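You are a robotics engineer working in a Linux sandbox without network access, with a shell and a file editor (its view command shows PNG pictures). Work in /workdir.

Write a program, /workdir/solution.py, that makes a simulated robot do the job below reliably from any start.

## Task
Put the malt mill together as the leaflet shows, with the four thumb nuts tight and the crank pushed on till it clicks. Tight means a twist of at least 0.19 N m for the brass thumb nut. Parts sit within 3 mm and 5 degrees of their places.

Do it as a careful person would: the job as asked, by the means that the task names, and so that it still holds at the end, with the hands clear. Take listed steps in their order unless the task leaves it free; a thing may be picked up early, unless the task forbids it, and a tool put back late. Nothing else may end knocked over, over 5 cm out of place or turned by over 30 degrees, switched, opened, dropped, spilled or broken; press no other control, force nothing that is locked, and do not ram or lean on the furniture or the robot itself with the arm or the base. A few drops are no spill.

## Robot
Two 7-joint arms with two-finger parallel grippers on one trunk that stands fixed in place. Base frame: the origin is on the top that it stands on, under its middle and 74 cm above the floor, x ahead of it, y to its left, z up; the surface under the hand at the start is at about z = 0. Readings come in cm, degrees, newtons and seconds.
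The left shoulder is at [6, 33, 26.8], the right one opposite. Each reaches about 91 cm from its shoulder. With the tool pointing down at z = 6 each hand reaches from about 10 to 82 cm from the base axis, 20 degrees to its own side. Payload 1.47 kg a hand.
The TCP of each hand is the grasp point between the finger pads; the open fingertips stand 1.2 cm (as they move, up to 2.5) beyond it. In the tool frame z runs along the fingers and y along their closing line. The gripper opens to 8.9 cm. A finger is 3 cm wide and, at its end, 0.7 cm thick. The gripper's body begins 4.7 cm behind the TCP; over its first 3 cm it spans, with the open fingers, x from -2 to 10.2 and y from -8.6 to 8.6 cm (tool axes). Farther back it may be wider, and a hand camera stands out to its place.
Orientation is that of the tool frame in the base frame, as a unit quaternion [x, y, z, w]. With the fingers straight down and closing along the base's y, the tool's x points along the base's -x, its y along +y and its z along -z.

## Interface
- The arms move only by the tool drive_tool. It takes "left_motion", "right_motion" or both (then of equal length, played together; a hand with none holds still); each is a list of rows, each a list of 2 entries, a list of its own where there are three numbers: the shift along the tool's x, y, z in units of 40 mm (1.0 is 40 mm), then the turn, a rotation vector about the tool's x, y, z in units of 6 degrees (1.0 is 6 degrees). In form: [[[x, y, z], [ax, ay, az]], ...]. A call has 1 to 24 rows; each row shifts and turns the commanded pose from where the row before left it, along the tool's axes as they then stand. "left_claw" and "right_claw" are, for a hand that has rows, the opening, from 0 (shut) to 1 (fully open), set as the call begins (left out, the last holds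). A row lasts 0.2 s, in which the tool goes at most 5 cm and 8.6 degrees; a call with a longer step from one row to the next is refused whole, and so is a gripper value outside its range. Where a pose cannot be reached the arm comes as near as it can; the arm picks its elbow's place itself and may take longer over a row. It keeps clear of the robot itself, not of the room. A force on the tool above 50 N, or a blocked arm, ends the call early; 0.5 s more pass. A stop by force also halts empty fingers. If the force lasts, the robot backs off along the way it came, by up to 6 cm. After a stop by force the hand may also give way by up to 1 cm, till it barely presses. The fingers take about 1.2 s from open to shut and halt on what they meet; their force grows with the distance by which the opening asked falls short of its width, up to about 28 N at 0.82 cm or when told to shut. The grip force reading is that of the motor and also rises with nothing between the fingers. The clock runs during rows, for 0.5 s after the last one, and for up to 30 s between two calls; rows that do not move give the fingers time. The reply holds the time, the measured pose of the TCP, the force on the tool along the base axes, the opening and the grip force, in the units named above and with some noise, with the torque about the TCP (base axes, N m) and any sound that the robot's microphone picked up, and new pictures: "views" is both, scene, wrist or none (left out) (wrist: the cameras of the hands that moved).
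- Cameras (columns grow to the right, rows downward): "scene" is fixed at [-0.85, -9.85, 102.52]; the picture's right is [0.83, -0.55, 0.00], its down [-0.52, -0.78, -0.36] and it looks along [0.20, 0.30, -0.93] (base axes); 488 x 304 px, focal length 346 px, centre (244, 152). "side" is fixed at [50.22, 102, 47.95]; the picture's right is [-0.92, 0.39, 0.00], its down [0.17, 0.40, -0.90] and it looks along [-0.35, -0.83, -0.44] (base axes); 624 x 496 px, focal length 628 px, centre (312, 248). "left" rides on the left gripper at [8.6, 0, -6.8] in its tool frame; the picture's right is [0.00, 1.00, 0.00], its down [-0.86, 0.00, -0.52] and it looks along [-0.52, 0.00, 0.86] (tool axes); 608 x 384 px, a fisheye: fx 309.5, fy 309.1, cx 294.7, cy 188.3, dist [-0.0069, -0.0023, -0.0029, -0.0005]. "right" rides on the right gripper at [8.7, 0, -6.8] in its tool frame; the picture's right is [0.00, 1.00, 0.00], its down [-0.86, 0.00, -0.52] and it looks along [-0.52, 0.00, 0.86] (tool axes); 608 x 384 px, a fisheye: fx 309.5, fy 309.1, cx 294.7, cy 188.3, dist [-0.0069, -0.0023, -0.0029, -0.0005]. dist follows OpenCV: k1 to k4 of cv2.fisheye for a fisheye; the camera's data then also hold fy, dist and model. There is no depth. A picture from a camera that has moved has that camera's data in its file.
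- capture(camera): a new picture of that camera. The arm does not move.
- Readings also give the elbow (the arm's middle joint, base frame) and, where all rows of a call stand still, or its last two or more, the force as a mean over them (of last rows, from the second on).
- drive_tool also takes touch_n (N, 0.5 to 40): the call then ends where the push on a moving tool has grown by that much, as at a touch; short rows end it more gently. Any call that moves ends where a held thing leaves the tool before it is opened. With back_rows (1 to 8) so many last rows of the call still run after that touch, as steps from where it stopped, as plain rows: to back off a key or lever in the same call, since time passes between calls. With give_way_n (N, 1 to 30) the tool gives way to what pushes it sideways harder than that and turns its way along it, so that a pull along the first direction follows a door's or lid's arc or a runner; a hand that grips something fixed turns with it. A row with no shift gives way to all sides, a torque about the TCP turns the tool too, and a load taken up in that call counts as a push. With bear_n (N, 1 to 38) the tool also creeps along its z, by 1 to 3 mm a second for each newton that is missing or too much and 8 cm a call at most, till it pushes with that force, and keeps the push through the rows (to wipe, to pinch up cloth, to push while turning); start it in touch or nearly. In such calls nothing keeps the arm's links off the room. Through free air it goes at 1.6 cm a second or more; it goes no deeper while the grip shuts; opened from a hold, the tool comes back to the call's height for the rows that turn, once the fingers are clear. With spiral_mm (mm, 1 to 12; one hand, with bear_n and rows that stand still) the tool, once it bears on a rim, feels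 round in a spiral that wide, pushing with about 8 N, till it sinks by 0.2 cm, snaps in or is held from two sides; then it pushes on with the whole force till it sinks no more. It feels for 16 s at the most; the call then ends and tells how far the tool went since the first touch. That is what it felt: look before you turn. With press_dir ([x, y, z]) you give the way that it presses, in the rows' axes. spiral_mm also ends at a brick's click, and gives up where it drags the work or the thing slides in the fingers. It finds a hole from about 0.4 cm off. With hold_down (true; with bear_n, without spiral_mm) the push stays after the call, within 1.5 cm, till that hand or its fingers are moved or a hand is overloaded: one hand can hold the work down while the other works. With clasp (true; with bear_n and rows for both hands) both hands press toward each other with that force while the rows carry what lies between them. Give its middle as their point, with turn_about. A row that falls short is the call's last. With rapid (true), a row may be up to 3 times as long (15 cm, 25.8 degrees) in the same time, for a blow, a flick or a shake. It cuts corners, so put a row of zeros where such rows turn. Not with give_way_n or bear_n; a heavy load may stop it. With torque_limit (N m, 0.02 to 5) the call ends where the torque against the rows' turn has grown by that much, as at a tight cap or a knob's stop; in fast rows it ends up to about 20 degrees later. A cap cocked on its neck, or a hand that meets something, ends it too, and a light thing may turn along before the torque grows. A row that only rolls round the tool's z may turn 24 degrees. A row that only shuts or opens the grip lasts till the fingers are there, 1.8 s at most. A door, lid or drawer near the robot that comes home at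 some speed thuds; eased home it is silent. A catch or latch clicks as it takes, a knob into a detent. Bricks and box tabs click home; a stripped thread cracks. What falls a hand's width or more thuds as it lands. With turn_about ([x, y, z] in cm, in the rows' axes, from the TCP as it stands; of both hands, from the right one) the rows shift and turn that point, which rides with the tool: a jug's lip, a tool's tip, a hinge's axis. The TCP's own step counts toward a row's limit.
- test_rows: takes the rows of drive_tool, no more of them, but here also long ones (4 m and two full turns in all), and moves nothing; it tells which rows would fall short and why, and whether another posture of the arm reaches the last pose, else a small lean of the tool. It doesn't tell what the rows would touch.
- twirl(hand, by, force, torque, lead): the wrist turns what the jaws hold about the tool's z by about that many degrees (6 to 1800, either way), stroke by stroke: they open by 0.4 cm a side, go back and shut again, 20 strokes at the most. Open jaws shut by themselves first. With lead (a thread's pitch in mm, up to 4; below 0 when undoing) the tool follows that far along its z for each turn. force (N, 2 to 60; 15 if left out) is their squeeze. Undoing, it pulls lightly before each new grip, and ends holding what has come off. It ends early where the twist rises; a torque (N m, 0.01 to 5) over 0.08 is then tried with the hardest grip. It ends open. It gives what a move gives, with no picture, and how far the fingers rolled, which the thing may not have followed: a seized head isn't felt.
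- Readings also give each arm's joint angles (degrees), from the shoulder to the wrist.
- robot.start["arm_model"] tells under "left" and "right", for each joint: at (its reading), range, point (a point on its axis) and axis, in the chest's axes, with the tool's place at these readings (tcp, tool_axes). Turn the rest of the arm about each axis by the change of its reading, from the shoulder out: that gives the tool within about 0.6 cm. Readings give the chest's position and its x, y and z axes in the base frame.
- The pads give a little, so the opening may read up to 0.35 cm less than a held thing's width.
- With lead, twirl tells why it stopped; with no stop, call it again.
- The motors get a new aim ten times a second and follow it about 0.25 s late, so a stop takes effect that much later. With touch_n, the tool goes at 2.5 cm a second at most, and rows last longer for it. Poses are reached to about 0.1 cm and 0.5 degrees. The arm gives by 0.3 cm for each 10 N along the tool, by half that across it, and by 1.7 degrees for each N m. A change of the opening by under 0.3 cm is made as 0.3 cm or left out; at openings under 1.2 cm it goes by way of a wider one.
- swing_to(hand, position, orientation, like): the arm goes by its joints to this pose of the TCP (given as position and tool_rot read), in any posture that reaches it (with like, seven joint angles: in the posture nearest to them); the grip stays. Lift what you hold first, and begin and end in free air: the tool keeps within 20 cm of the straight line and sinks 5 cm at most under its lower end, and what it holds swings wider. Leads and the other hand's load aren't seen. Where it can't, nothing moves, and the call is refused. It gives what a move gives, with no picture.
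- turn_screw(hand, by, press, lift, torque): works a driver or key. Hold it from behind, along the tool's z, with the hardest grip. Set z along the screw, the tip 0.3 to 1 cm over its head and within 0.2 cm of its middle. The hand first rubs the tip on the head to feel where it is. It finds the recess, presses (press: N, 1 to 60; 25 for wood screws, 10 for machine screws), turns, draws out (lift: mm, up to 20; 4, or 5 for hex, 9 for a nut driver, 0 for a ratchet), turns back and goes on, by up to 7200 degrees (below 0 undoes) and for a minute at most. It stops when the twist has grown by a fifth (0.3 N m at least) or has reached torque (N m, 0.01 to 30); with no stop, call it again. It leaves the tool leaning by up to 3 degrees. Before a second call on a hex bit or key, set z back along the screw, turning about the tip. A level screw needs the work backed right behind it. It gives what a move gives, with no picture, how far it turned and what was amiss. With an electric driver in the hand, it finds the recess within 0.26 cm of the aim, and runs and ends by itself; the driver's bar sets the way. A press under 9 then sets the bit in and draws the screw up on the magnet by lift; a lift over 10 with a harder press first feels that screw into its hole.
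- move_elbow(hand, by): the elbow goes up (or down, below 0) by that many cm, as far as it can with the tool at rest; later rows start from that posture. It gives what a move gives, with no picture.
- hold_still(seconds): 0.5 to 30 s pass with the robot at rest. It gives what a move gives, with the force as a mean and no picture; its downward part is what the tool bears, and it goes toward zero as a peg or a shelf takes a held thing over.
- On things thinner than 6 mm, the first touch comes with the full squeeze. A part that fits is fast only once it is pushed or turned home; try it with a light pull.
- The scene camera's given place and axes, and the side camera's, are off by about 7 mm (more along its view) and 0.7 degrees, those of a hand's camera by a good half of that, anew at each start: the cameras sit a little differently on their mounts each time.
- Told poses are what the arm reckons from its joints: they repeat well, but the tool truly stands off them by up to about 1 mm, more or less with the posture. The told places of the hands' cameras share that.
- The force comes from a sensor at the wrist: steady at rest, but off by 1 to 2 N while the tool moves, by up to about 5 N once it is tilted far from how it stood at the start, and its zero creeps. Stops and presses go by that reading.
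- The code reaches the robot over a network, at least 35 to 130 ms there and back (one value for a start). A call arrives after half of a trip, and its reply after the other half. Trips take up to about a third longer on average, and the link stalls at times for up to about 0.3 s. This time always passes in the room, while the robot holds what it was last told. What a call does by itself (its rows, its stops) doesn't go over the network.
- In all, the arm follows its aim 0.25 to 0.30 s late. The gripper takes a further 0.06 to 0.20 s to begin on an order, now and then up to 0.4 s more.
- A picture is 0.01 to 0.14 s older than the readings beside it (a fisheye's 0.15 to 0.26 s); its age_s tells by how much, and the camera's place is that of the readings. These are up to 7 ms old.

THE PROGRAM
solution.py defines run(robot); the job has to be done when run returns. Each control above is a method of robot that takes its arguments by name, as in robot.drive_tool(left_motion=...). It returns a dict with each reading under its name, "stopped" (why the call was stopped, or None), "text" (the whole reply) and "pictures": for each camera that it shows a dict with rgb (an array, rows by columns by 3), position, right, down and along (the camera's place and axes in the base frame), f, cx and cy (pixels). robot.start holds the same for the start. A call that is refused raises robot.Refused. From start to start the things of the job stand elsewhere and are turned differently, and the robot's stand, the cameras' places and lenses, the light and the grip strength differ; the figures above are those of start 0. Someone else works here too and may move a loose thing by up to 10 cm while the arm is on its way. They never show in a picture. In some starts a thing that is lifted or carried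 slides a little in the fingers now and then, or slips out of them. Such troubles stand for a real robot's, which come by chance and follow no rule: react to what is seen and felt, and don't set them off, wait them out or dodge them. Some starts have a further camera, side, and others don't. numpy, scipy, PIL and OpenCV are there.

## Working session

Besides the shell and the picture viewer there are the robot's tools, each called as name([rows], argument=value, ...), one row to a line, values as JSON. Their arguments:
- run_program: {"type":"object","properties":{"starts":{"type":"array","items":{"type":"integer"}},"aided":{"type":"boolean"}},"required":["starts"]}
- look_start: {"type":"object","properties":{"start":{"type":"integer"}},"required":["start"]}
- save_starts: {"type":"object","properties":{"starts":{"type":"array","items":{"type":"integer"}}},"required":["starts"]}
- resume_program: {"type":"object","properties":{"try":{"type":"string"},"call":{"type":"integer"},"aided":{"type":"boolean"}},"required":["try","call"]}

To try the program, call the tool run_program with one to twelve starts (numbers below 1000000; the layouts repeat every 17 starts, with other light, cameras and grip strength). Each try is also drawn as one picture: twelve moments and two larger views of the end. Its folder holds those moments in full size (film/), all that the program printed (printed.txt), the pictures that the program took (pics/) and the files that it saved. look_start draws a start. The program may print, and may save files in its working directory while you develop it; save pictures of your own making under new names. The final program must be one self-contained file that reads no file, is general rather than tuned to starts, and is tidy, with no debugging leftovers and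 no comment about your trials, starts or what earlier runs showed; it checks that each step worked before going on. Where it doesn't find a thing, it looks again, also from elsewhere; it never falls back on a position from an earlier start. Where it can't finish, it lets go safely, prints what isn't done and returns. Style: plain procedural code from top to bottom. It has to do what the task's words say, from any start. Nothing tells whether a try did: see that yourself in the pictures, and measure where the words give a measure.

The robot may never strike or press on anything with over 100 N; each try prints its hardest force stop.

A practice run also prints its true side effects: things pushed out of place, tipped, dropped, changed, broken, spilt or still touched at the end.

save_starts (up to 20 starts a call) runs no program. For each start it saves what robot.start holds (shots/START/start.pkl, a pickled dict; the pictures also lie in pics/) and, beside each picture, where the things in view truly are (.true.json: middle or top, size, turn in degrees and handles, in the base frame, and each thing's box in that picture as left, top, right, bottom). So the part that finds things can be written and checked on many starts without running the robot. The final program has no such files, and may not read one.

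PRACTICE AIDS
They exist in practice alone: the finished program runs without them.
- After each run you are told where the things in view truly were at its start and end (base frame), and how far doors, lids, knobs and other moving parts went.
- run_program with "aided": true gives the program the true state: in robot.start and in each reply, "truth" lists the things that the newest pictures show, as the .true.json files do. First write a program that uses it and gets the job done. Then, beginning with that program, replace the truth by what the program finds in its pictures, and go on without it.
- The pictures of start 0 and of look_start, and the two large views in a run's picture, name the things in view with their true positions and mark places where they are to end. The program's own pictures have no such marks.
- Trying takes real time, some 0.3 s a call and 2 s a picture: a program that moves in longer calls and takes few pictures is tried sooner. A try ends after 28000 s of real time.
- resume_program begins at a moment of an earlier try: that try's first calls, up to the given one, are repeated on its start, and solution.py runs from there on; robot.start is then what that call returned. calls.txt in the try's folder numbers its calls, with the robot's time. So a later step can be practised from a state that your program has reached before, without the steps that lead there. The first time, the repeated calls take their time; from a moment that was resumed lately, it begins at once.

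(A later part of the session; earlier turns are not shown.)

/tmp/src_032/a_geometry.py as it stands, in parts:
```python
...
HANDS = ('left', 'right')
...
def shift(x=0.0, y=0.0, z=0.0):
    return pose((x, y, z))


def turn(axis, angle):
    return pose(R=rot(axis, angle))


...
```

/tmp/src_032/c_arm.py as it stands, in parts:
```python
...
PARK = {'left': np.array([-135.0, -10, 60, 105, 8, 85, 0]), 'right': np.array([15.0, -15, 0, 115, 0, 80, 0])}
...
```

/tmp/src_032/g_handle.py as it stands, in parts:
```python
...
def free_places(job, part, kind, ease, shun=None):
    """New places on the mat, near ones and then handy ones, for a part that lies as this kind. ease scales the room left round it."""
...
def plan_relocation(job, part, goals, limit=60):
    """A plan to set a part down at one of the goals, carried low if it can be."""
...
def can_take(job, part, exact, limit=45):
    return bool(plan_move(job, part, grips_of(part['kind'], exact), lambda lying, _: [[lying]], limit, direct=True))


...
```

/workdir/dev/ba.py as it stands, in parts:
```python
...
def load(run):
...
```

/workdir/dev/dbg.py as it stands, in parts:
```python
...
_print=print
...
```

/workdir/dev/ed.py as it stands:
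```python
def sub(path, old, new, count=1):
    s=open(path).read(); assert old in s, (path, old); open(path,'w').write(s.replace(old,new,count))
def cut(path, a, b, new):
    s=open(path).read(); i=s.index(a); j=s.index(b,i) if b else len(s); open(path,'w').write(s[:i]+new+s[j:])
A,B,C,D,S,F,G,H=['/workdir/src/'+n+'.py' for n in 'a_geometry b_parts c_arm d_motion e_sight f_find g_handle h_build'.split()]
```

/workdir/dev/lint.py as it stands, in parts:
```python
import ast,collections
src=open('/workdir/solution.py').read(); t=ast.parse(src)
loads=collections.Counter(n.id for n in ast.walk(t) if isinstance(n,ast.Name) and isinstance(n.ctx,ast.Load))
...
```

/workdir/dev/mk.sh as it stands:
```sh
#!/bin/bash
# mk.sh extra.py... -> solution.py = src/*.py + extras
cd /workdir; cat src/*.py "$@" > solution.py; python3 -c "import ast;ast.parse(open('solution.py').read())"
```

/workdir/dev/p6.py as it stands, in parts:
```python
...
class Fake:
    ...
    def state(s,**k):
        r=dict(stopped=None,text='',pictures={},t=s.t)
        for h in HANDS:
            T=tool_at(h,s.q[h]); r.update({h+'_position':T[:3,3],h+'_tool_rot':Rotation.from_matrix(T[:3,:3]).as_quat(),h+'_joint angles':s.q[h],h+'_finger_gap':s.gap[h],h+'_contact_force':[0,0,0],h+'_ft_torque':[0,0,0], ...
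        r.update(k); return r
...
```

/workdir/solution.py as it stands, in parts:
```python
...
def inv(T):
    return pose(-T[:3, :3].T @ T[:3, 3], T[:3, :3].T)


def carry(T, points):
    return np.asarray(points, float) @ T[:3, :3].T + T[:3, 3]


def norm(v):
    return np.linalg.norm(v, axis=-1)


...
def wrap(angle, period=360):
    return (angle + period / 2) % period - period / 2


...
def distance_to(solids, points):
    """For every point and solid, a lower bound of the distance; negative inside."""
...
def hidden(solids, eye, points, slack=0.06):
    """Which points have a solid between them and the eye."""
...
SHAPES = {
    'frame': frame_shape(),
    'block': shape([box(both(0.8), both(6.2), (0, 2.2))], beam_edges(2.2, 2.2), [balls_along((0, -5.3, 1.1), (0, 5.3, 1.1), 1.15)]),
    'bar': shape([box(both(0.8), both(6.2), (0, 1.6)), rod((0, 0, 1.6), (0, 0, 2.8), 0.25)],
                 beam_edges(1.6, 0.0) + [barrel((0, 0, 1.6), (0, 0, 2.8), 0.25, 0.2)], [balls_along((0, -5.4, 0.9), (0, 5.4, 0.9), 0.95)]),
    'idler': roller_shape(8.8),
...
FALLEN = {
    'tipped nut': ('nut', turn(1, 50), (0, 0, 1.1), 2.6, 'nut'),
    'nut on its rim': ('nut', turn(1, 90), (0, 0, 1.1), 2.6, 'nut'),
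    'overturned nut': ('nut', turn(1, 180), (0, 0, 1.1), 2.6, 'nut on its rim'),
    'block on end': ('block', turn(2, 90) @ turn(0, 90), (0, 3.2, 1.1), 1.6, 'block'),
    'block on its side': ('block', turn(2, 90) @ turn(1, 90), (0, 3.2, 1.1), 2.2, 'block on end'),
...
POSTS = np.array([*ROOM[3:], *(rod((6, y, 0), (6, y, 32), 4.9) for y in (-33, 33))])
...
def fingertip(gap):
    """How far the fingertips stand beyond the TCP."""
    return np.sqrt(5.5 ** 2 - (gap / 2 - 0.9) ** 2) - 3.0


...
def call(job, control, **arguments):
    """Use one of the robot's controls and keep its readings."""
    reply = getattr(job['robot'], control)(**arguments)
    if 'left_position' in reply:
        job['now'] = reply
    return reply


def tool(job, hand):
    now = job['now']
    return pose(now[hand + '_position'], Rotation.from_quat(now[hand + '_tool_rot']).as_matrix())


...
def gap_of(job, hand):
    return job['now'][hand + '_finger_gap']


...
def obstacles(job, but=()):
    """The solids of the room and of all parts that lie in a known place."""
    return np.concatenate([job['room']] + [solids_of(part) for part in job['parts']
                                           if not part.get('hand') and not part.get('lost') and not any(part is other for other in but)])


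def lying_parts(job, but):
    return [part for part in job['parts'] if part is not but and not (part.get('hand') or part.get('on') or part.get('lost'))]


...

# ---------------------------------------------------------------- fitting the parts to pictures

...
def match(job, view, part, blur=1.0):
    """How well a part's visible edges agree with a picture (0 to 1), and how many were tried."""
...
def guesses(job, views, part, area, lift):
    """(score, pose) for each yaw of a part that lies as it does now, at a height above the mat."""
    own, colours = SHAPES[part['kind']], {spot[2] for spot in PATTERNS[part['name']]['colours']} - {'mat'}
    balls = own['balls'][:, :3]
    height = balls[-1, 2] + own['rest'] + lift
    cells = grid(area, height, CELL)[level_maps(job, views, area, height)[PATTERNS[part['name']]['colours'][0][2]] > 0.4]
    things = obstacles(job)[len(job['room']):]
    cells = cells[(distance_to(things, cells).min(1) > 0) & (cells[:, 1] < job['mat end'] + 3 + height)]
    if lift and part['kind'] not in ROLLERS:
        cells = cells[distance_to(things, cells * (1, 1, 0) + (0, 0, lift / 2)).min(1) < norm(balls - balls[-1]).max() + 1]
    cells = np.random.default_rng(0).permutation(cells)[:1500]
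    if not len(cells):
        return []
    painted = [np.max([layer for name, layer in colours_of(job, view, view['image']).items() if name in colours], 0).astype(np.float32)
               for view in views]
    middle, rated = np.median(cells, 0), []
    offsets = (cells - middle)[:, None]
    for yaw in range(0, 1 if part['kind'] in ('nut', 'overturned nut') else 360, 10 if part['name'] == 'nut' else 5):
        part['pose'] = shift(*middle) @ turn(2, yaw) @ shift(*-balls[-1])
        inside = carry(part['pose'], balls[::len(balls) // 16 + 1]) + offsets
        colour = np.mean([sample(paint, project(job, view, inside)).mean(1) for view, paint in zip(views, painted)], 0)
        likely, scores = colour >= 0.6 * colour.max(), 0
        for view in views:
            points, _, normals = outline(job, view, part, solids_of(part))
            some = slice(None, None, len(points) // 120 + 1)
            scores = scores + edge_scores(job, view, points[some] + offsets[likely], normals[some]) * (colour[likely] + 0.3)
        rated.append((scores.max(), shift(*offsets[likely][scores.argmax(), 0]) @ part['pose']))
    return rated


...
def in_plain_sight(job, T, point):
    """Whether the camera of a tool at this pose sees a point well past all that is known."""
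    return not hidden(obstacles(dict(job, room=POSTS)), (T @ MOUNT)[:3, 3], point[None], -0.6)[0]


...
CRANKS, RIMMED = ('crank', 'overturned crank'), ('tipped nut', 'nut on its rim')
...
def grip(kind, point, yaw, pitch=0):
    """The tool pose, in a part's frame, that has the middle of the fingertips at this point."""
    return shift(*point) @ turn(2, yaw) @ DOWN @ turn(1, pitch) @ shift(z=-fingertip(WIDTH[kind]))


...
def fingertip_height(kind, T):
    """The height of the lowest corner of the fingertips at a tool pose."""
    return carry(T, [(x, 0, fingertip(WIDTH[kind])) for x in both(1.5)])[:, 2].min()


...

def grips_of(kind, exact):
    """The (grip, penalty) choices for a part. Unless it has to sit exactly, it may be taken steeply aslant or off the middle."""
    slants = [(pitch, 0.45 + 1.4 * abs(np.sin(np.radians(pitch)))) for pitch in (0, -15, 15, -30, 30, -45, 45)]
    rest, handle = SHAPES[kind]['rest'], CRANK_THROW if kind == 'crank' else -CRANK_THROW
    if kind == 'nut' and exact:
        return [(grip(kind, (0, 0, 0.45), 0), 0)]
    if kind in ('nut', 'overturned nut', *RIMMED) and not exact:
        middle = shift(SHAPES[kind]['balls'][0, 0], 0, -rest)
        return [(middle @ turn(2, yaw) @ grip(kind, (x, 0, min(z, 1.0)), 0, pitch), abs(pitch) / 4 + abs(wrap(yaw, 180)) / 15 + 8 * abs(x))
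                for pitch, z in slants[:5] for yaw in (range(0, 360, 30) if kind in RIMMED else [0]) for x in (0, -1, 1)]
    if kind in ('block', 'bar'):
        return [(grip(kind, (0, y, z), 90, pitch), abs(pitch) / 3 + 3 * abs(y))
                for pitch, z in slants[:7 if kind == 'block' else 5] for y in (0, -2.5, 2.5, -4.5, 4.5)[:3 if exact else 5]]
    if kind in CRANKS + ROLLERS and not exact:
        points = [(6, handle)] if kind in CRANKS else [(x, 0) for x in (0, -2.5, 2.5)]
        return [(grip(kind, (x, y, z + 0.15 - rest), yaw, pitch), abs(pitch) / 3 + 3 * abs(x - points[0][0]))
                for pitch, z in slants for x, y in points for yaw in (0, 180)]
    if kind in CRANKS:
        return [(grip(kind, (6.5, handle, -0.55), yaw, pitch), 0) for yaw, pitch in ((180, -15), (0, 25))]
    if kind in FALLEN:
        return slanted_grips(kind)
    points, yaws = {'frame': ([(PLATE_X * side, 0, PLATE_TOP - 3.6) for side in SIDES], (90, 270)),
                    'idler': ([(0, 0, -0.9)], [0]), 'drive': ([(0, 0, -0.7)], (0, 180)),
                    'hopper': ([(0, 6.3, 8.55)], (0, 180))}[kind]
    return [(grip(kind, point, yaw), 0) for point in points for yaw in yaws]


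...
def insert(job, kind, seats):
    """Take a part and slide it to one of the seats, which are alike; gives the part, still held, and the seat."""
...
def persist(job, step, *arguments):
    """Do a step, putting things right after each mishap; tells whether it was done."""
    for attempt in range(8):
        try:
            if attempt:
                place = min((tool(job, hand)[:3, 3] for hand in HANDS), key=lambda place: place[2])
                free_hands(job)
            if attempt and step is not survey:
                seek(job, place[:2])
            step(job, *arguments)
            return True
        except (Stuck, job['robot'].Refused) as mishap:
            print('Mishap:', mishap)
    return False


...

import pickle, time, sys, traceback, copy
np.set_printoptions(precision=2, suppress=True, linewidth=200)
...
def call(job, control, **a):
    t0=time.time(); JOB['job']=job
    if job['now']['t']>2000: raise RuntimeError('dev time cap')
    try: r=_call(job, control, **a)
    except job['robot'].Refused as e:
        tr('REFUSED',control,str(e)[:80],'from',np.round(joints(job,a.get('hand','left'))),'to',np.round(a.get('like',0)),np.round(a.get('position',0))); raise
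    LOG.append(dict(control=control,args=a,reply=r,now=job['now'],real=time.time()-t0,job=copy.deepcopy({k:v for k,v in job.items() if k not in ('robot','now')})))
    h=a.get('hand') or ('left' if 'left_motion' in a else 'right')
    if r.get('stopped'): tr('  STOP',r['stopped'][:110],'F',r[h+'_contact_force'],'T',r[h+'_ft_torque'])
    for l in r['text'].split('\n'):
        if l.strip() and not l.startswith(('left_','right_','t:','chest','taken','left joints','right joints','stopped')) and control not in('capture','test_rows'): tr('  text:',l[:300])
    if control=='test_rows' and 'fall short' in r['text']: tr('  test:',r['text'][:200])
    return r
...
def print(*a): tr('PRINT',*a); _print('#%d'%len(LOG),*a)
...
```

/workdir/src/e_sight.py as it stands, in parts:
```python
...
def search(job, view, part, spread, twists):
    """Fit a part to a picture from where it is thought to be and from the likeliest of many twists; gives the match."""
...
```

```bash
cd /workdir && awk '$1>=250 && $1<=290' runs/034_start250/trace.txt | grep -v "path " | cut -c1-260; echo; awk '$1>=358 && $1<=372' runs/034_start246/trace.txt | grep -v "path " | cut -c1-260; echo;  awk '$1>=248 && $1<=262' runs/034_start252/trace.txt | grep -v "path " | cut -c1-260
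```

```text
 250   403   STOP stopped in row 1 (left hand): it sank and bears again, or is held from two sides; the commanded pose is now th F [-1.2, -0.7, 0.7] T [0.08, -0.13, -0.01]
 250   403   text: the left tool went since the first touch: [-0.07, 0.01, -1.0]
 250   403   inserted [ 0.09  0.1   0.15  0.05 -0.11  0.15] F [-0.01 -1.39  0.69] T [0.08, -0.13, -0.01]
 253   406   match mount_part nut 0.80 60 off [   5.99   -4.88   13.23   -0.5    -0.05 -150.  ]
 253   406 STEP mount_part nut
 253   406   plan plan_from nut [7.08 3.6 ] None 0.0s
 253   406   plan plan_from nut [16.   6.5] ('right', 18, 'pitch 0', array([30.1, 23.7])) 0.4s
 253   406   plan plan_relocation nut [7.08 3.6 ] ('right', 17, 'pitch 15', array([16. ,  6.5])) 0.9s
 258   417   match take nut 0.80 63 [7.06 3.57 0.03] -90.3
 259   417   test: right hand would fall short: row 3, 4 (row 3: the arm would meet the robot's body; short by 1.5 cm and 0.0 degrees; no clear posture reaches the last pose from here)
 259   417 PRINT Mishap: the fingers cannot get round the nut
 263   424   plan plan_from nut [7.06 3.57] None 0.0s
 263   424   plan plan_from nut [16.   6.5] ('right', 17, 'pitch 0', array([30.1, 23.7])) 0.4s
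 263   424   plan plan_relocation nut [7.06 3.57] ('right', 20, 'pitch 15', array([16. ,  6.5])) 1.0s
 266   430   match take nut 0.39 29 [7.04 3.66 0.03] 59.7
 266   430 PRINT Mishap: the nut is not where it was
 270   435   identify 1 nut 0.88 [7.18 3.64 0.01] -0 0.9s
 277   446   identify 2 nut 0.77 [7.13 3.62 0.14] -0 0.6s
 277   446   plan plan_from nut [7.13 3.62] None 0.0s
 277   446   plan plan_from nut [16.   6.5] ('right', 17, 'pitch 0', array([30.1, 23.7])) 0.5s
 277   446   plan plan_relocation nut [7.13 3.62] ('right', 24, 'pitch 15', array([16. ,  6.5])) 1.4s
 281   454   match take nut 0.83 65 [7.06 3.7  0.1 ] -90.5
 282   454   test: right hand would fall short: row 3, 4 (row 3: the arm would meet the robot's body; short by 1.5 cm and 0.0 degrees; no clear posture reaches the last pose from here)
 282   454 PRINT Mishap: the fingers cannot get round the nut
 286   461   plan plan_from nut [7.06 3.7 ] None 0.0s
 286   461   plan plan_from nut [16.   6.5] ('right', 17, 'pitch 0', array([30.1, 23.7])) 0.5s
 286   461   plan plan_relocation nut [7.06 3.7 ] ('left', 26, 'pitch 30', array([16. ,  6.5])) 1.6s

 358   569   STOP stopped in row 7 (right hand): the force on the tool changed by as much as was asked; the commanded pose now l F [-0.4, -0.4, 0.5] T [0.03, -0.08, -0.03]
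 358   569   inserted [ 0.07 -0.03  0.1  -0.13 -0.02  0.22] F [ 0.3  -0.48  0.5 ] T [0.03, -0.08, -0.03]
 361   573   match mount_part nut 0.77 61 off [  5.96  -4.82  13.28   0.07   0.27 -29.99]
 361   573 STEP mount_part nut
 361   573   plan plan_from nut [-1.86  7.43] None 0.0s
 361   573   plan plan_from nut [17.5 -8.5] ('left', 15, 'pitch 0', array([35.4, 28. ])) 0.4s
 361   573   plan plan_relocation nut [-1.86  7.43] None 0.1s
 361   573   plan plan_relocation nut [-1.86  7.43] ('right', 21, 'pitch 15', array([17.5, -8.5])) 0.5s
 365   581   match take nut 0.89 65 [-1.88  7.32 -0.04] -120.1
 366   581   test: right hand would fall short: row 3, 4 (row 3: the arm would meet the robot's body; short by 0.7 cm and 0.0 degrees; no clear posture reaches the last pose from here)
 366   581 PRINT Mishap: the fingers cannot get round the nut
 370   588   plan plan_from nut [-1.88  7.32] None 0.0s
 370   588   plan plan_from nut [17.5 -8.5] ('left', 15, 'pitch 0', array([35.4, 28. ])) 0.4s
 370   588   plan plan_relocation nut [-1.88  7.32] None 0.1s
 370   588   plan plan_relocation nut [-1.88  7.32] ('right', 26, 'pitch 15', array([17.5, -8.5])) 0.4s

 249   412   match mount_part nut 0.68 60 off [  5.98   4.81  13.29   0.09   0.47 -60.01]
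 249   412 STEP mount_part nut
 249   412   plan plan_from nut [30.7  39.43] ('left', 25, 'pitch 0', array([28.3, 11.7])) 0.3s
 249   412   plan plan_from nut [15.97 23.12] ('right', 23, 'pitch 0', array([28.3, 11.7])) 0.2s
 254   420   match take nut 0.76 60 [15.94 23.03  0.01] -121.1
 255   420   test: right hand would fall short: row 4 (row 4: the arm would meet the robot's body; short by 1.8 cm and 0.0 degrees; no clear posture reaches the last pose from here; it does with the tool turned by [8.0,
 255   420 PRINT Mishap: the fingers cannot get round the nut
 262   432   plan plan_from nut [30.7  39.43] ('left', 19, 'pitch 0', array([28.3, 11.7])) 0.3s
 262   432   plan plan_from nut [15.94 23.03] ('right', 27, 'pitch 0', array([28.3, 11.7])) 0.2s
```

```bash
cd /workdir && awk '$1>=432' runs/034_start251/trace.txt | grep -E "plan_reloc|identify 2|match take|STOP" | cut -c1-150; python3 - <<'E'
import pickle,cv2,numpy as np
np.set_printoptions(precision=2,suppress=True,linewidth=200)
exec(open('solution.py').read().split("import pickle")[0])
L=pickle.load(open('runs/034_start251/log.pkl','rb'))
ims=[]
for n in (230,347,350,375,378,399,402,425,428):
    e=L[n-1]; p=list(e['reply']['pictures'].values())[0]; im=cv2.resize(p['rgb'][:,:,::-1][20:320,100:500],(460,345),interpolation=cv2.INTER_CUBIC).copy(); cv2.putText(im,str(n),(2,14),0,0.5,(0,255,255),1); ims.append(im)
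cv2.imwrite('v/a.png',np.vstack([np.hstack(ims[k:k+3]) for k in range(0,9,3)]))
for n in (351,379,403,429,455,480,505,532):
    e=L[n-1]; h='left' if 'left_motion' in e['args'] else 'right'; T=tool(e,h) ; P=[p for p in e['job']['parts'] if p['kind']=='tipped nut'][0]
    c=carry(P['pose'],SHAPES['tipped nut']['balls'][0,:3]); ax=P['pose'][:3,:3]@FALLEN['tipped nut'][1][:3,2]
    print(n,h,'centre in tool',carry(inv(T),c)-(0,0,fingertip(2.6)),'axis in tool',ax@T[:3,:3],'tool z',T[:3,2],'gap after',L[n]['now'][h+'_finger_gap'],c)
E
```

```text
 447   799   identify 2 tipped nut 0.75 [ 7.85 26.43  0.54] -55 0.8s
 447   799   plan plan_relocation tipped nut [ 7.85 26.43] ('left', 44, 'pitch 30', array([16.,  8.])) 2.1s
 451   814   match take tipped nut 0.78 58 [ 7.84 26.47  0.6 ] -52.0
 454   818   match take tipped nut 0.77 56 [ 7.81 26.27  0.73] -49.4
 472   860   identify 2 tipped nut 0.72 [ 8.18 26.38  0.53] -31 0.7s
 472   860   plan plan_relocation tipped nut [ 8.18 26.38] ('left', 42, 'pitch 30', array([16.,  8.])) 1.2s
 476   872   match take tipped nut 0.74 57 [ 8.2  26.46  0.62] -35.4
 479   876   match take tipped nut 0.70 57 [ 8.36 26.37  0.75] -38.9
 497   916   identify 2 tipped nut 0.76 [ 8.9  26.85  0.56] -46 0.9s
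 497   916   plan plan_relocation tipped nut [ 8.9  26.85] ('left', 35, 'pitch 30', array([16.,  8.])) 1.1s
 501   929   match take tipped nut 0.74 58 [ 8.74 26.91  0.58] -37.5
 504   933   match take tipped nut 0.84 52 [ 8.74 26.64  0.71] -32.9
 522   972   identify 2 tipped nut 0.78 [ 9.41 27.05  0.63] -25 0.8s
 522   972   plan plan_relocation tipped nut [ 9.41 27.05] None 1.2s
 522   972   plan plan_relocation tipped nut [ 9.41 27.05] ('right', 53, 'pitch 30', array([16.,  8.])) 1.2s
 528   993   match take tipped nut 0.78 58 [ 9.32 27.03  0.57] -32.4
 531   996   match take tipped nut 0.83 56 [ 9.38 26.78  0.75] -27.9
351 left centre in tool [-1.06  0.05  0.18] axis in tool [ 0.25 -0.38 -0.89] tool z [-0.33  0.47 -0.82] gap after 0.0 [ 8.5  25.67  1.46]
379 right centre in tool [-1.04 -0.03  0.21] axis in tool [ 0.34  0.   -0.94] tool z [-0.31  0.48 -0.83] gap after 0.0 [ 8.43 25.2   1.45]
403 left centre in tool [-1.02 -0.03  0.15] axis in tool [ 0.33 -0.   -0.94] tool z [-0.05  0.56 -0.83] gap after 0.0 [ 7.15 25.29  1.45]
429 left centre in tool [-1.05  0.04  0.16] axis in tool [ 0.25 -0.39 -0.89] tool z [-0.06  0.56 -0.82] gap after 0.0 [ 7.84 25.4   1.43]
455 left centre in tool [-1.05 -0.03  0.18] axis in tool [ 0.25 -0.38 -0.89] tool z [-0.13  0.49 -0.86] gap after 0.0 [ 8.44 25.57  1.48]
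480 left centre in tool [-1.   -0.03  0.17] axis in tool [ 0.25 -0.39 -0.89] tool z [-0.17  0.5  -0.85] gap after 0.0 [ 9.07 25.77  1.51]
505 left centre in tool [-1.07  0.01  0.2 ] axis in tool [ 0.25 -0.38 -0.89] tool z [-0.27  0.42 -0.86] gap after 0.0 [ 9.55 26.16  1.45]
532 right centre in tool [-1.03 -0.03  0.22] axis in tool [ 0.25 -0.38 -0.89] tool z [-0.38  0.2  -0.9 ] gap after 0.0 [10.29 26.54  1.5 ]
```

View /workdir/v/a.png

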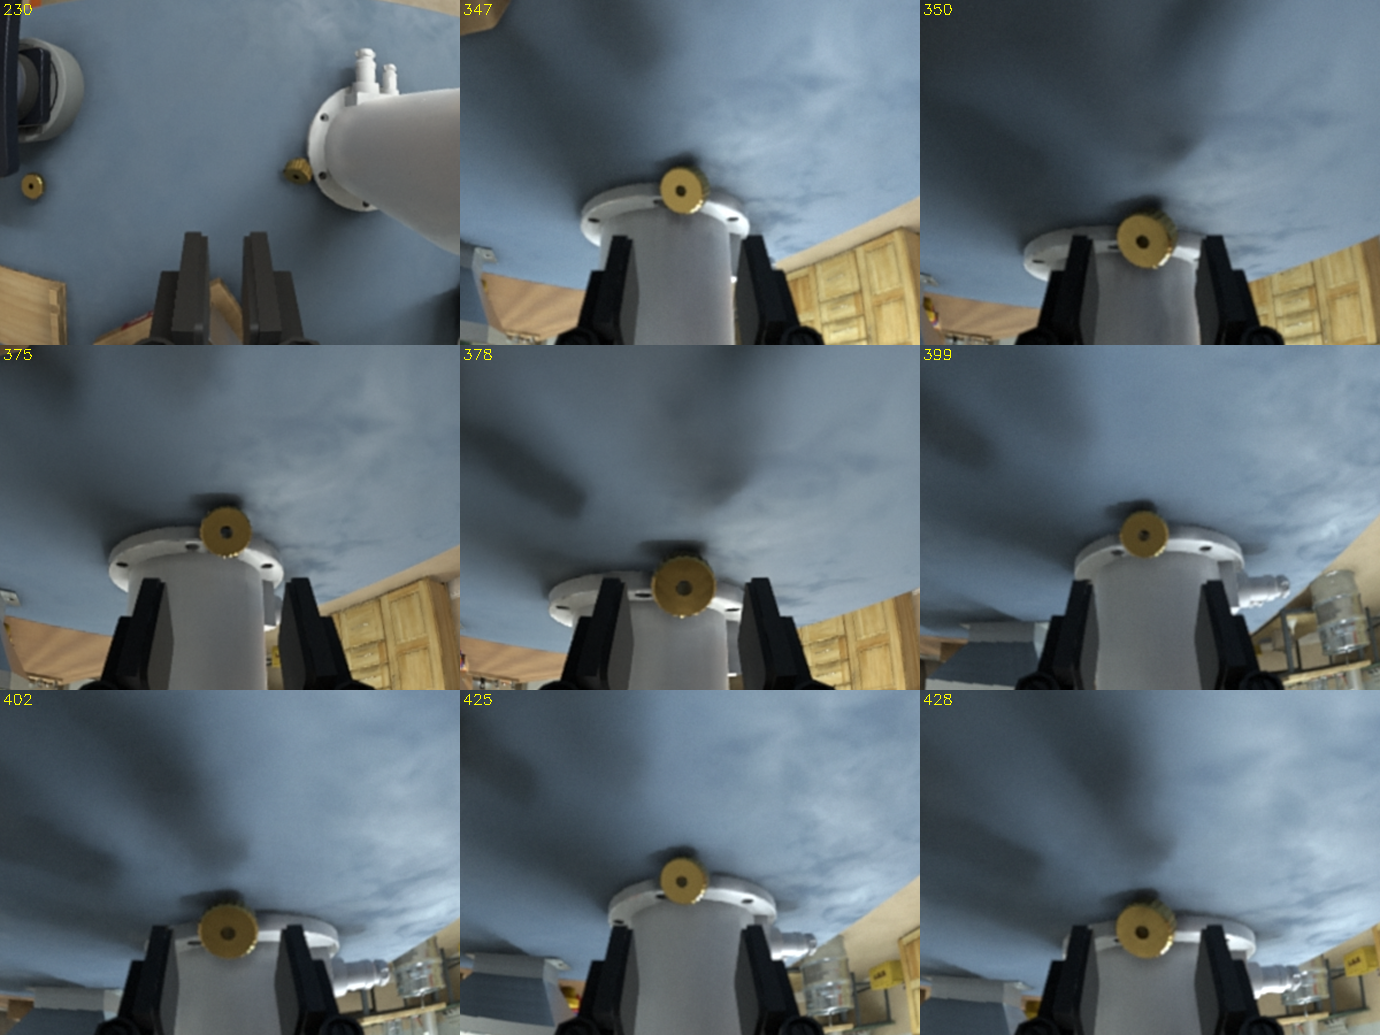

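```bash
cd /workdir && cat > dev/p9.py <<'E'
# offline: can nuts that lie against the feet, the mast or the mill be moved, and with what grip?
import sys
args=sys.argv[1:]; sys.argv=sys.argv[:1]
exec(open('/workdir/dev/p6.py').read())
os.chdir('/tmp'); rng=np.random.default_rng(int(args[0]))
for where in ('foot','mast','mill'):
  for kind in ('nut','tipped nut','nut on its rim','overturned nut'):
    out=[]; t=time.time()
    for n in range(int(args[1])):
        S=int(rng.integers(17)); job=pickle.load(open(f'/workdir/fake/{S}/last.pkl','rb'))
        job['parts']=[p for p in job['parts'] if p['name'] not in ('hopper','crank')]
        R=Fake(S); R.q={h:PARK[h].copy() for h in HANDS}; job.update(robot=R,now=R.state()); JOB['job']=job
        part=[p for p in job['parts'] if p['name']=='nut'][-1]; part.update({'on':None,'kind':kind,'tried grips':[],'tried places':[]})
        a=np.radians(rng.uniform(-100,30)); g=rng.uniform(0,1)
        if where=='foot': xy=(6,33)+(7.65+g)*np.array([np.cos(a),np.sin(a)])
        elif where=='mast': a=-a; xy=(6.0+g)*np.array([np.cos(a),np.sin(a)])
        else: xy=carry(job['frame']['pose'],[(rng.choice([-1,1])*(9.8+g),rng.uniform(-7,7),0),(rng.uniform(-8,8),rng.choice([-1,1])*(8.8+g),0)][n%2])[:2]
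        c=SHAPES[kind]['balls'][0,:3]; part['pose']=shift(*xy,SHAPES[kind]['rest'])@turn(2,rng.uniform(0,360))@shift(-c[0],-c[1])
        plan=can_take(job,part,exact=False,limit=60) and plan_relocation(job,part,free_places(job,part,kind,1))
        if plan:
            h=plan['grip']; d=carry(inv(h),c); out.append('%s%+.0f/%.1f/%d'%(plan['hand'][0],np.degrees(np.arcsin(h[2,0])),fingertip(2.6)-d[2],plan['cost']))
        else: out.append('NONE')
    _print(where,'%-15s'%kind,' '.join(out),'%.0fs'%(time.time()-t),flush=True)
E
export OMP_NUM_THREADS=1; cp -r src /tmp/src_034; timeout 550 python3 dev/p9.py 1 8
```

```text
foot nut             l-30/-0.3/33 l-30/-0.3/48 NONE NONE NONE l-30/-0.3/35 l-30/-0.3/35 l-30/-0.3/32 24s
foot tipped nut      l-30/-0.2/32 NONE l-30/-0.2/38 l-30/-0.2/59 l-30/-0.2/40 l-30/-0.2/37 l-15/0.5/40 l-30/-0.2/34 46s
foot nut on its rim  l-30/0.2/27 l-30/-0.3/38 l-30/-0.3/36 l-30/-0.3/36 NONE NONE l-30/-0.3/33 l-30/0.2/52 31s
foot overturned nut  l-30/-0.4/26 l-30/-0.9/32 NONE NONE l-30/-0.9/31 l-30/-0.9/33 NONE l-30/-0.9/38 15s
mast nut             r-30/0.2/19 r-15/0.4/19 r-15/0.1/29 r-15/0.1/22 r-15/0.1/20 r-15/0.1/20 r-30/0.2/15 l-30/0.2/24 19s
mast tipped nut      r-15/0.3/24 r-15/0.3/24 r-15/0.3/43 r-30/-0.2/41 r+15/0.5/32 r-15/0.3/28 r-30/0.3/21 r-15/0.5/22 18s
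mast nut on its rim  l-30/0.2/19 l-30/-0.3/40 r-15/0.5/33 r-15/0.5/21 l-30/-0.3/34 l-15/0.2/26 l-15/0.2/26 r-15/0.2/29 13s
mast overturned nut  r-15/-0.6/30 NONE l-30/-0.4/17 r-15/-0.6/20 l-30/-0.4/24 r-15/-0.6/29 r-15/-0.6/22 l-15/-0.6/29 12s
mill nut             NONE l-15/0.1/21 r-30/-0.3/26 r-15/0.1/26 l-30/0.2/23 l-15/0.1/25 NONE l-15/0.1/28 10s
mill tipped nut      r-30/-0.2/30 NONE r-30/-0.2/31 l+15/0.5/27 r-15/0.3/24 l-30/-0.2/34 NONE r+30/-0.2/46 12s
mill nut on its rim  NONE l-15/0.2/23 l-30/0.2/29 r-15/0.5/25 NONE l-15/0.2/19 NONE r-15/0.2/30 9s
mill overturned nut  l-30/-0.4/25 r-15/-0.6/25 r-15/-0.6/25 l-15/-0.3/16 l-30/-0.9/27 l-30/-0.9/29 NONE l-30/-0.9/27 12s
```

```bash
cd /workdir && python3 - <<'E'
import sys; sys.path.insert(0,'dev')
from ed import *
cut(G,"    if kind in ('nut', 'overturned nut', *RIMMED) and not exact:","    if kind in ('block', 'bar'):","""    if kind in ('nut', 'overturned nut', *RIMMED) and not exact:
        return nut_grips(kind)
""")
sub(G,"def grips_of(kind, exact):",'''def nut_grips(kind):
    """The grips on a nut at every slant, each as deep as the mat allows. One that is too shallow would squeeze it out."""
    grips = []
    for yaw, pitch, aside in itertools.product(range(0, 360, 30 if kind in RIMMED else 360), range(-45, 76, 15), (0, -0.5, 0.5, -1, 1)):
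        hold = grip(kind, SHAPES[kind]['balls'][0, :3], yaw, pitch) @ shift(x=aside)
        depth = min((SHAPES[kind]['rest'] + fingertip_height(kind, hold) - 0.15) / -hold[2, 2], 0.75)
        if depth > 0 and aside * pitch >= 0:
            grips.append((hold @ shift(z=depth), abs(pitch) / 4 + abs(wrap(yaw, 180)) / 15 + 5 * abs(aside) + 20 * max(0.5 - depth, 0)))
    return grips


def grips_of(kind, exact):''')
sub(D,"def lying_parts(job, but):",'''def things(job):
    """The solids of all that stands on the mat."""
    return obstacles(dict(job, room=POSTS))


def lying_parts(job, but):''')
sub(F,"hidden(obstacles(dict(job, room=POSTS)),","hidden(things(job),")
sub(F,"""    things = obstacles(job)[len(job['room']):]
    cells = cells[(distance_to(things, cells)""","""    cells = cells[(distance_to(things(job), cells)""")
sub(F,"distance_to(things, cells * (1, 1, 0)","distance_to(things(job), cells * (1, 1, 0)")
sub(H,"for attempt in range(8):\n        try:","for attempt in range(12):\n        try:")
E
dev/mk.sh; python3 - <<'E'
exec(open('/workdir/solution.py').read())
for kind in ('nut','overturned nut','tipped nut'):
    c=SHAPES[kind]['balls'][0,:3]
    print(kind,len(nut_grips(kind)),[(round(np.degrees(np.arcsin(h[2,0]))),round(carry(inv(h),c)[0],1),round(fingertip(2.6)-carry(inv(h),c)[2],2),round(p)) for h,p in nut_grips(kind)[:26]])
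E
export OMP_NUM_THREADS=1; timeout 550 python3 dev/p9.py 1 8
```

```text
nut 25 [(-45, np.float64(0.5), np.float64(0.48), 14), (-45, np.float64(1.0), np.float64(0.75), 16), (-30, np.float64(0.0), np.float64(0.35), 11), (-30, np.float64(0.5), np.float64(0.64), 10), (-30, np.float64(1.0), np.float64(0.75), 12), (-15, np.float64(-0.0), np.float64(0.69), 4), (-15, np.float64(0.5), np.float64(0.75), 6), (-15, np.float64(1.0), np.float64(0.75), 9), (0, np.float64(0.0), np.float64(0.75), 0), (0, np.float64(0.5), np.float64(0.75), 2), (0, np.float64(-0.5), np.float64(0.75), 2), (0, np.float64(1.0), np.float64(0.75), 5), (0, np.float64(-1.0), np.float64(0.75), 5), (15, np.float64(0.0), np.float64(0.69), 4), (15, np.float64(-0.5), np.float64(0.75), 6), (15, np.float64(-1.0), np.float64(0.75), 9), (30, np.float64(0.0), np.float64(0.35), 11), (30, np.float64(-0.5), np.float64(0.64), 10), (30, np.float64(-1.0), np.float64(0.75), 12), (45, np.float64(-0.5), np.float64(0.48), 14), (45, np.float64(-1.0), np.float64(0.75), 16), (60, np.float64(-0.5), np.float64(0.37), 20), (60, np.float64(-1.0), np.float64(0.75), 20), (75, np.float64(-0.5), np.float64(0.32), 25), (75, np.float64(-1.0), np.float64(0.75), 24)]
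overturned nut 11 [(-30, np.float64(1.0), np.float64(0.12), 20), (-15, np.float64(0.5), np.float64(0.09), 14), (-15, np.float64(1.0), np.float64(0.23), 14), (0, np.float64(0.0), np.float64(0.35), 3), (0, np.float64(0.5), np.float64(0.35), 5), (0, np.float64(-0.5), np.float64(0.35), 5), (0, np.float64(1.0), np.float64(0.35), 8), (0, np.float64(-1.0), np.float64(0.35), 8), (15, np.float64(-0.5), np.float64(0.09), 14), (15, np.float64(-1.0), np.float64(0.23), 14), (30, np.float64(-1.0), np.float64(0.12), 20)]
tipped nut 324 [(-45, np.float64(0.0), np.float64(0.2), 17), (-45, np.float64(0.5), np.float64(0.7), 14), (-45, np.float64(1.0), np.float64(0.75), 16), (-30, np.float64(0.0), np.float64(0.52), 8), (-30, np.float64(0.5), np.float64(0.75), 10), (-30, np.float64(1.0), np.float64(0.75), 12), (-15, np.float64(0.0), np.float64(0.75), 4), (-15, np.float64(0.5), np.float64(0.75), 6), (-15, np.float64(1.0), np.float64(0.75), 9), (0, np.float64(0.0), np.float64(0.75), 0), (0, np.float64(0.5), np.float64(0.75), 2), (0, np.float64(-0.5), np.float64(0.75), 2), (0, np.float64(1.0), np.float64(0.75), 5), (0, np.float64(-1.0), np.float64(0.75), 5), (15, np.float64(0.0), np.float64(0.75), 4), (15, np.float64(-0.5), np.float64(0.75), 6), (15, np.float64(-1.0), np.float64(0.75), 9), (30, np.float64(0.0), np.float64(0.52), 8), (30, np.float64(-0.5), np.float64(0.75), 10), (30, np.float64(-1.0), np.float64(0.75), 12), (45, np.float64(0.0), np.float64(0.2), 17), (45, np.float64(-0.5), np.float64(0.7), 14), (45, np.float64(-1.0), np.float64(0.75), 16), (60, np.float64(-0.5), np.float64(0.68), 18), (60, np.float64(-1.0), np.float64(0.75), 20), (75, np.float64(-0.5), np.float64(0.75), 21)]
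foot nut             NONE NONE NONE NONE NONE NONE NONE NONE 5s
foot tipped nut      NONE NONE NONE l-45/0.2/44 r-15/0.8/49 NONE l-15/0.8/55 NONE 186s
foot nut on its rim  l-45/0.1/35 NONE NONE NONE NONE NONE NONE l-45/0.1/45 31s
foot overturned nut  NONE NONE NONE NONE NONE NONE NONE NONE 1s
mast nut             r-30/0.3/24 r-30/0.3/32 r-30/0.6/29 r+30/0.3/42 NONE r-30/0.3/24 r-30/0.3/20 l-30/0.3/28 14s
mast tipped nut      NONE r-0/0.8/31 r-30/0.5/33 r-45/0.2/50 r-45/0.2/50 r-0/0.8/25 r-30/0.5/22 r-15/0.8/24 21s
mast nut on its rim  l-30/0.4/21 r-30/0.4/34 r-30/0.4/37 r-15/0.8/24 l-45/0.1/52 l-30/0.4/31 l-45/0.1/44 NONE 12s
mast overturned nut  NONE NONE NONE r-15/0.1/23 NONE NONE NONE NONE 2s
mill nut             NONE NONE r+60/0.4/41 NONE l-30/0.3/28 NONE NONE r-0/0.7/28 9s
mill tipped nut      l+45/0.8/59 NONE l-45/0.2/41 l-0/0.8/27 r-45/0.2/38 NONE l-45/0.8/44 NONE 14s
mill nut on its rim  NONE r-0/0.8/26 r-45/0.1/47 r-0/0.8/29 NONE l+30/0.4/28 NONE r-0/0.8/37 9s
mill overturned nut  NONE NONE NONE NONE NONE NONE NONE NONE 0s
```

```bash
cd /workdir && python3 - <<'E'
import re,glob
# z drift between identification and take, for recovered parts
for f in sorted(glob.glob('runs/0[23]*/trace.txt')):
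    last={}
    for l in open(f):
        m=re.search(r'identify ([12]) (.*?) (0\.\d\d) \[(.*?)\]',l)
        if m and m[1]=='2': last[m[2]]=(float(m[4].split()[2]),[])
        m=re.search(r'match take (.*?) (0\.\d\d) \d+ \[(.*?)\]',l)
        if m and m[1] in last:
            last[m[1]][1].append(float(m[3].split()[2]))
            if len(last[m[1]][1])==2:
                z,t=last.pop(m[1]); print(f[5:17],m[1],z,'%+.2f %+.2f'%(t[0]-z,t[1]-z),end=' | ')
E
```

```text
022_start126 crank 1.32 -0.05 -0.07 | 022_start126 crank 1.3 -0.03 -0.05 | 023_start170 block 0.01 +0.01 -0.03 | 023_start170 block -0.01 -0.01 +0.00 | 023_start170 block 0.06 -0.12 -0.11 | 023_start170 idler 1.49 +0.04 +0.11 | 023_start170 bar -0.0 -0.02 -0.02 | 023_start170 bar 0.07 -0.03 -0.05 | 023_start170 bar 0.09 -0.11 -0.12 | 023_start170 nut 0.0 +0.02 +0.01 | 023_start170 nut 0.03 -0.02 -0.02 | 023_start170 overturned nut 1.69 +0.10 +0.14 | 023_start170 tipped nut 0.27 +0.51 +0.64 | 023_start170 nut -0.07 +0.02 +0.06 | 023_start170 nut -0.06 +0.01 +0.06 | 023_start170 overturned nut 1.58 +0.20 +0.20 | 023_start170 nut on its rim 1.2 +0.00 +0.10 | 023_start170 nut -0.01 +0.00 +0.01 | 023_start170 hopper on its side 2.41 +0.11 +0.07 | 023_start170 hopper on its side 2.45 +0.11 +0.07 | 023_start170 hopper on its side 2.4 +0.01 +0.07 | 023_start170 hopper on its side 2.32 +0.18 +0.19 | 023_start170 hopper on its side 2.43 +0.09 +0.05 | 023_start170 crank 1.32 +0.04 +0.09 | 023_start171 block -0.0 -0.01 +0.01 | 023_start171 block 0.02 -0.05 -0.06 | 023_start171 idler 1.72 +0.00 +0.03 | 023_start171 bar -0.02 -0.02 -0.01 | 023_start171 bar on its side 0.66 +0.09 +0.14 | 023_start171 bar -0.01 -0.02 +0.00 | 023_start171 nut -0.02 +0.01 +0.04 | 023_start171 overturned nut 1.66 +0.13 +0.17 | 023_start171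 nut on its rim 1.31 -0.06 -0.10 | 023_start171 nut -0.09 +0.01 +0.04 | 023_start171 nut on its rim 1.29 -0.18 -0.05 | 023_start171 nut 0.01 +0.00 +0.02 | 023_start174 block on its side -0.23 +0.94 +0.94 | 023_start174 block on its side 1.62 +0.09 +0.14 | 023_start174 block on end 6.23 -0.05 +0.03 | 023_start174 block 0.03 -0.02 -0.01 | 023_start174 block 0.03 +0.00 +0.02 | 023_start174 bar on its side 0.75 -0.01 -0.05 | 023_start174 bar on end 6.18 +0.01 +0.05 | 023_start174 bar 0.04 +0.00 +0.00 | 023_start174 bar on its side 0.63 +0.08 +0.17 | 023_start174 bar on end 6.29 -0.03 -0.04 | 023_start174 bar -0.01 +0.02 +0.06 | 023_start174 nut 0.05 +0.01 +0.04 | 023_start174 nut 0.04 +0.00 +0.02 | 023_start174 nut 0.04 +0.01 +0.02 | 023_start174 crank 1.24 +0.03 +0.06 | 023_start179 block 0.02 -0.02 -0.04 | 023_start179 overturned block 2.33 -0.21 -0.15 | 023_start179 block on end 6.24 -0.18 -0.33 | 023_start179 block 0.01 -0.03 -0.06 | 023_start179 idler 2.09 +0.02 +0.06 | 023_start179 bar 0.04 +0.00 +0.00 | 023_start179 bar -0.11 +0.05 +0.11 | 023_start179 nut -0.02 +0.01 +0.03 | 023_start179 tipped nut 0.87 -0.24 -0.21 | 023_start179 nut -0.03 +0.02 +0.04 | 023_start179 overturned nut 1.63 -0.02 +0.13 | 023_start179 nut 0.02 +0.01 +0.02 | 023_start179 nut on its rim 1.11 +0.25 +0.32 | 023_start179 nut -0.02 +0.02 +0.05 | 023_start179 hopper on its side 3.57 +0.17 +0.08 | 023_start179 hopper on its side 3.7 -0.09 -0.11 | 023_start179 hopper 0.15 +0.01 +0.01 | 023_start179 crank 1.19 -0.01 -0.01 | 023_start179 crank 1.2 +0.01 +0.01 | 024_start205 nut 0.08 -0.09 -0.08 | 024_start205 nut on its rim 1.14 -0.13 -0.08 | 024_start205 nut on its rim 1.3 -0.04 -0.01 | 024_start205 overturned nut 1.58 +0.12 +0.17 | 024_start205 nut 0.09 -0.13 -0.08 | 024_start208 idler 2.15 +0.08 +0.15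 | 024_start208 nut 0.09 +0.04 +0.07 | 024_start208 crank 1.37 -0.02 -0.02 | 024_start212 block -0.18 +0.09 +0.14 | 026_start216 nut 0.13 -0.09 -0.15 | 026_start217 block -0.07 +0.07 +0.05 | 026_start217 overturned nut 1.64 +0.26 +0.33 | 026_start217 tipped nut 0.53 +0.17 +0.31 | 026_start217 nut -0.03 -0.02 +0.06 | 027_start207 idler 2.25 +0.18 +0.22 | 027_start207 nut on its rim 1.32 +0.12 +0.13 | 027_start207 nut 0.06 +0.09 +0.16 | 027_start210 bar -0.12 -0.01 +0.09 | 027_start210 hopper 0.02 +0.11 +0.12 | 027_start211 nut 0.06 -0.06 +0.02 | 027_start221 crank 1.26 -0.02 -0.04 | 031_start225 crank 1.26 +0.04 +0.06 | 031_start232 idler 2.15 +0.01 +0.06 | 031_start233 nut 0.06 -0.01 -0.04 | 032_start237 nut 0.07 -0.13 -0.02 | 032_start239 bar 0.05 -0.09 -0.04 | 032_start240 block -0.02 -0.04 -0.01 | 032_start240 overturned block 2.15 -0.04 +0.04 | 032_start240 block on end 6.16 -0.08 -0.05 | 032_start240 block -0.1 -0.02 +0.04 | 032_start242 block on its side 0.81 +0.09 +0.08 | 032_start242 block on end 6.29 -0.13 -0.06 | 032_start242 block -0.12 +0.10 +0.10 | 032_start242 block on its side 0.67 +0.14 +0.22 | 032_start242 block on end 6.28 -0.27 -0.12 | 032_start242 block 0.02 +0.04 +0.04 | 032_start242 bar on its side 0.79 +0.00 -0.14 | 032_start242 bar on end 6.17 -0.23 -0.15 | 032_start242 bar -0.01 +0.13 +0.06 | 034_start246 bar 0.17 -0.15 -0.14 | 034_start250 nut 0.14 -0.04 -0.11 | 034_start251 nut 0.04 +0.04 +0.09 | 034_start251 tipped nut 0.52 +0.14 +0.26 | 034_start251 tipped nut 0.49 +0.15 +0.26 | 034_start251 tipped nut 0.54 +0.04 +0.20 | 034_start251 tipped nut 0.51 +0.18 +0.23 | 034_start251 tipped nut 0.54 +0.06 +0.19 | 034_start251 tipped nut 0.53 +0.09 +0.22 | 034_start251 tipped nut 0.56 +0.02 +0.15 | 034_start251 tipped nut 0.63 -0.06 +0.12 | 034_start252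 hopper 0.09 +0.03 +0.02 | 
```

```bash
cd /workdir && python3 - <<'E'
import sys; sys.path.insert(0,'dev')
from ed import *
cut(G,"def nut_grips(kind):","def grips_of(kind, exact):",'''def nut_grips(kind):
    """The grips on a nut at many slants, each as deep as the mat allows. A shallow one may squeeze it out."""
    grips, yaws = [], range(0, 360, 30) if kind in RIMMED else (0, 15)
    for yaw, pitch, aside in itertools.product(yaws, (-40, -30, -22, -15, 0, 15, 30, 45, 60), (0, -0.5, 0.5, -1, 1)):
        hold = grip(kind, SHAPES[kind]['balls'][0, :3], yaw, pitch) @ shift(x=aside)
        depth = min((SHAPES[kind]['rest'] + fingertip_height(kind, hold) - 0.1) / -hold[2, 2], 0.7)
        if depth > -0.2:
            grips.append((hold @ shift(z=depth), abs(pitch) / 5 + abs(wrap(yaw, 180)) / 15 + 4 * abs(aside) + 20 * max(0.4 - depth, 0)))
    return grips


''')
E
export OMP_NUM_THREADS=1; timeout 570 python3 dev/p9.py 1 8
```

```text
foot nut             l-30/0.1/34 l-40/0.2/53 NONE NONE NONE r-22/0.2/38 r-22/0.2/34 l-40/0.2/29 81s
foot tipped nut      l-30/0.0/36 NONE l-30/0.0/42 l-30/0.3/45 r-22/0.3/44 l-30/0.0/42 l-22/0.7/36 l-30/0.0/39 101s
foot nut on its rim  l-40/0.3/27 l-30/-0.1/44 l-30/-0.1/42 l-30/-0.1/53 NONE NONE l-30/-0.1/39 l-40/0.3/38 80s
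foot overturned nut  l-30/-0.1/40 NONE NONE NONE NONE l+60/-0.1/55 NONE NONE 20s
mast nut             r-22/0.6/15 r-30/-0.2/42 r-22/0.4/24 r-15/0.6/18 r-15/0.5/23 r-15/0.7/15 l-22/0.6/18 l-22/0.6/20 35s
mast tipped nut      r-15/0.6/20 r-15/0.6/21 r-15/0.6/40 r-30/0.0/44 r-22/0.3/26 r-0/0.7/24 r-22/0.7/19 r-15/0.7/21 26s
mast nut on its rim  l-15/0.6/17 l-30/-0.1/46 r-22/0.5/28 r-15/0.7/23 l-22/0.5/29 l-15/0.6/23 l-22/0.5/23 r-22/0.3/30 20s
mast overturned nut  r-22/-0.2/47 NONE l-22/0.0/25 r-15/-0.1/27 l-22/-0.2/32 r-15/-0.1/32 r-15/-0.1/30 l-22/-0.2/35 14s
mill nut             NONE l-15/0.5/17 r-22/0.2/24 r-15/0.5/21 r-22/0.4/22 l-15/0.5/22 NONE r-15/0.5/21 15s
mill tipped nut      r-30/0.3/29 NONE l-22/0.3/26 r-15/0.6/24 r-22/0.3/24 l-30/0.0/38 l-30/0.7/36 l+30/0.0/47 17s
mill nut on its rim  NONE l-15/0.6/20 l-22/0.3/32 r-15/0.7/25 NONE l-15/0.6/17 NONE r-30/-0.1/43 13s
mill overturned nut  l-15/0.0/35 r-15/-0.1/41 r+60/-0.1/47 l-15/0.0/22 l+60/-0.1/56 NONE NONE l-15/-0.1/30 12s
```

```bash
cd /workdir && python3 - <<'E'
import re,glob,pickle,numpy as np
np.set_printoptions(precision=1,suppress=True,linewidth=200)
exec(open('solution.py').read())
n=0
for f in sorted(glob.glob('runs/0[123]*/trace.txt')):
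    if f[5:8] in ('023','020','021','025','028','029','030') or f[5:8]<'018': continue
    n+=1; T=open(f).read().split('\n'); took=None; L=None
    for l in T:
        m=re.match(r'\s*(\d+)\s+(\d+)\s+took (.*?) (left|right)',l)
        if m: took=m
        m=re.match(r'\s*(\d+)\s+(\d+)\s+STOP.*held thing left',l)
        if m and took and int(m[1])-int(took[1])<30:
            try:
                L=L or pickle.load(open(f.replace('trace.txt','log.pkl'),'rb'))
                e=L[int(m[1])-1]; p=np.array(e['now'][took[4]+'_position']); p0=np.array(L[int(took[1])-1]['now'][took[4]+'_position'])
                print(f[5:17],took[3],'after %ds'%(int(m[2])-int(took[2])),e['control'],'moved %.0f'%norm(p-p0),'in mill frame',carry(inv(e['job']['frame']['pose']),p))
            except Exception as x: print(f[5:17],took[3],int(m[2])-int(took[2]),'no log')
            took=None
print(n)
E
```

```text
018_start102 nut after 4s swing_to moved 21 in mill frame [-10.6 -13.2  23.3]
018_start103 frame after 2s drive_tool moved 4 in mill frame [ 6.6 -0.7 11.4]
018_start103 nut after 32s drive_tool moved 4 in mill frame [-14.2  14.1   7.3]
018_start111 nut after 2s swing_to moved 6 in mill frame [ 19.8 -31.2   9.1]
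022_start126 crank after 3s swing_to moved 14 in mill frame [24.6  3.1 12.5]
022_start126 crank after 1s drive_tool moved 7 in mill frame [28.9 -0.8  9.6]
024_start205 nut 4 no log
024_start205 nut 4 no log
024_start205 nut on its rim 1 no log
024_start208 idler 1 no log
024_start208 nut 4 no log
024_start208 crank 3 no log
026_start217 nut 1 no log
027_start207 idler 1 no log
027_start207 nut 2 no log
027_start210 bar 4 no log
027_start210 hopper 1 no log
027_start221 crank 1 no log
031_start225 crank 1 no log
031_start232 idler 2 no log
032_start240 block after 1s drive_tool moved 7 in mill frame [-12.3  25.5   9.5]
032_start242 block after 1s drive_tool moved 7 in mill frame [-13.1 -16.8   9.9]
032_start242 block after 1s drive_tool moved 7 in mill frame [ 39.9 -14.8   9.9]
032_start242 bar after 1s drive_tool moved 7 in mill frame [10.1 11.   9.8]
034_start251 nut after 3s swing_to moved 7 in mill frame [-16.2 -19.2  10. ]
034_start251 nut after 33s drive_tool moved 24 in mill frame [-17.6 -12.9   3. ]
48
```

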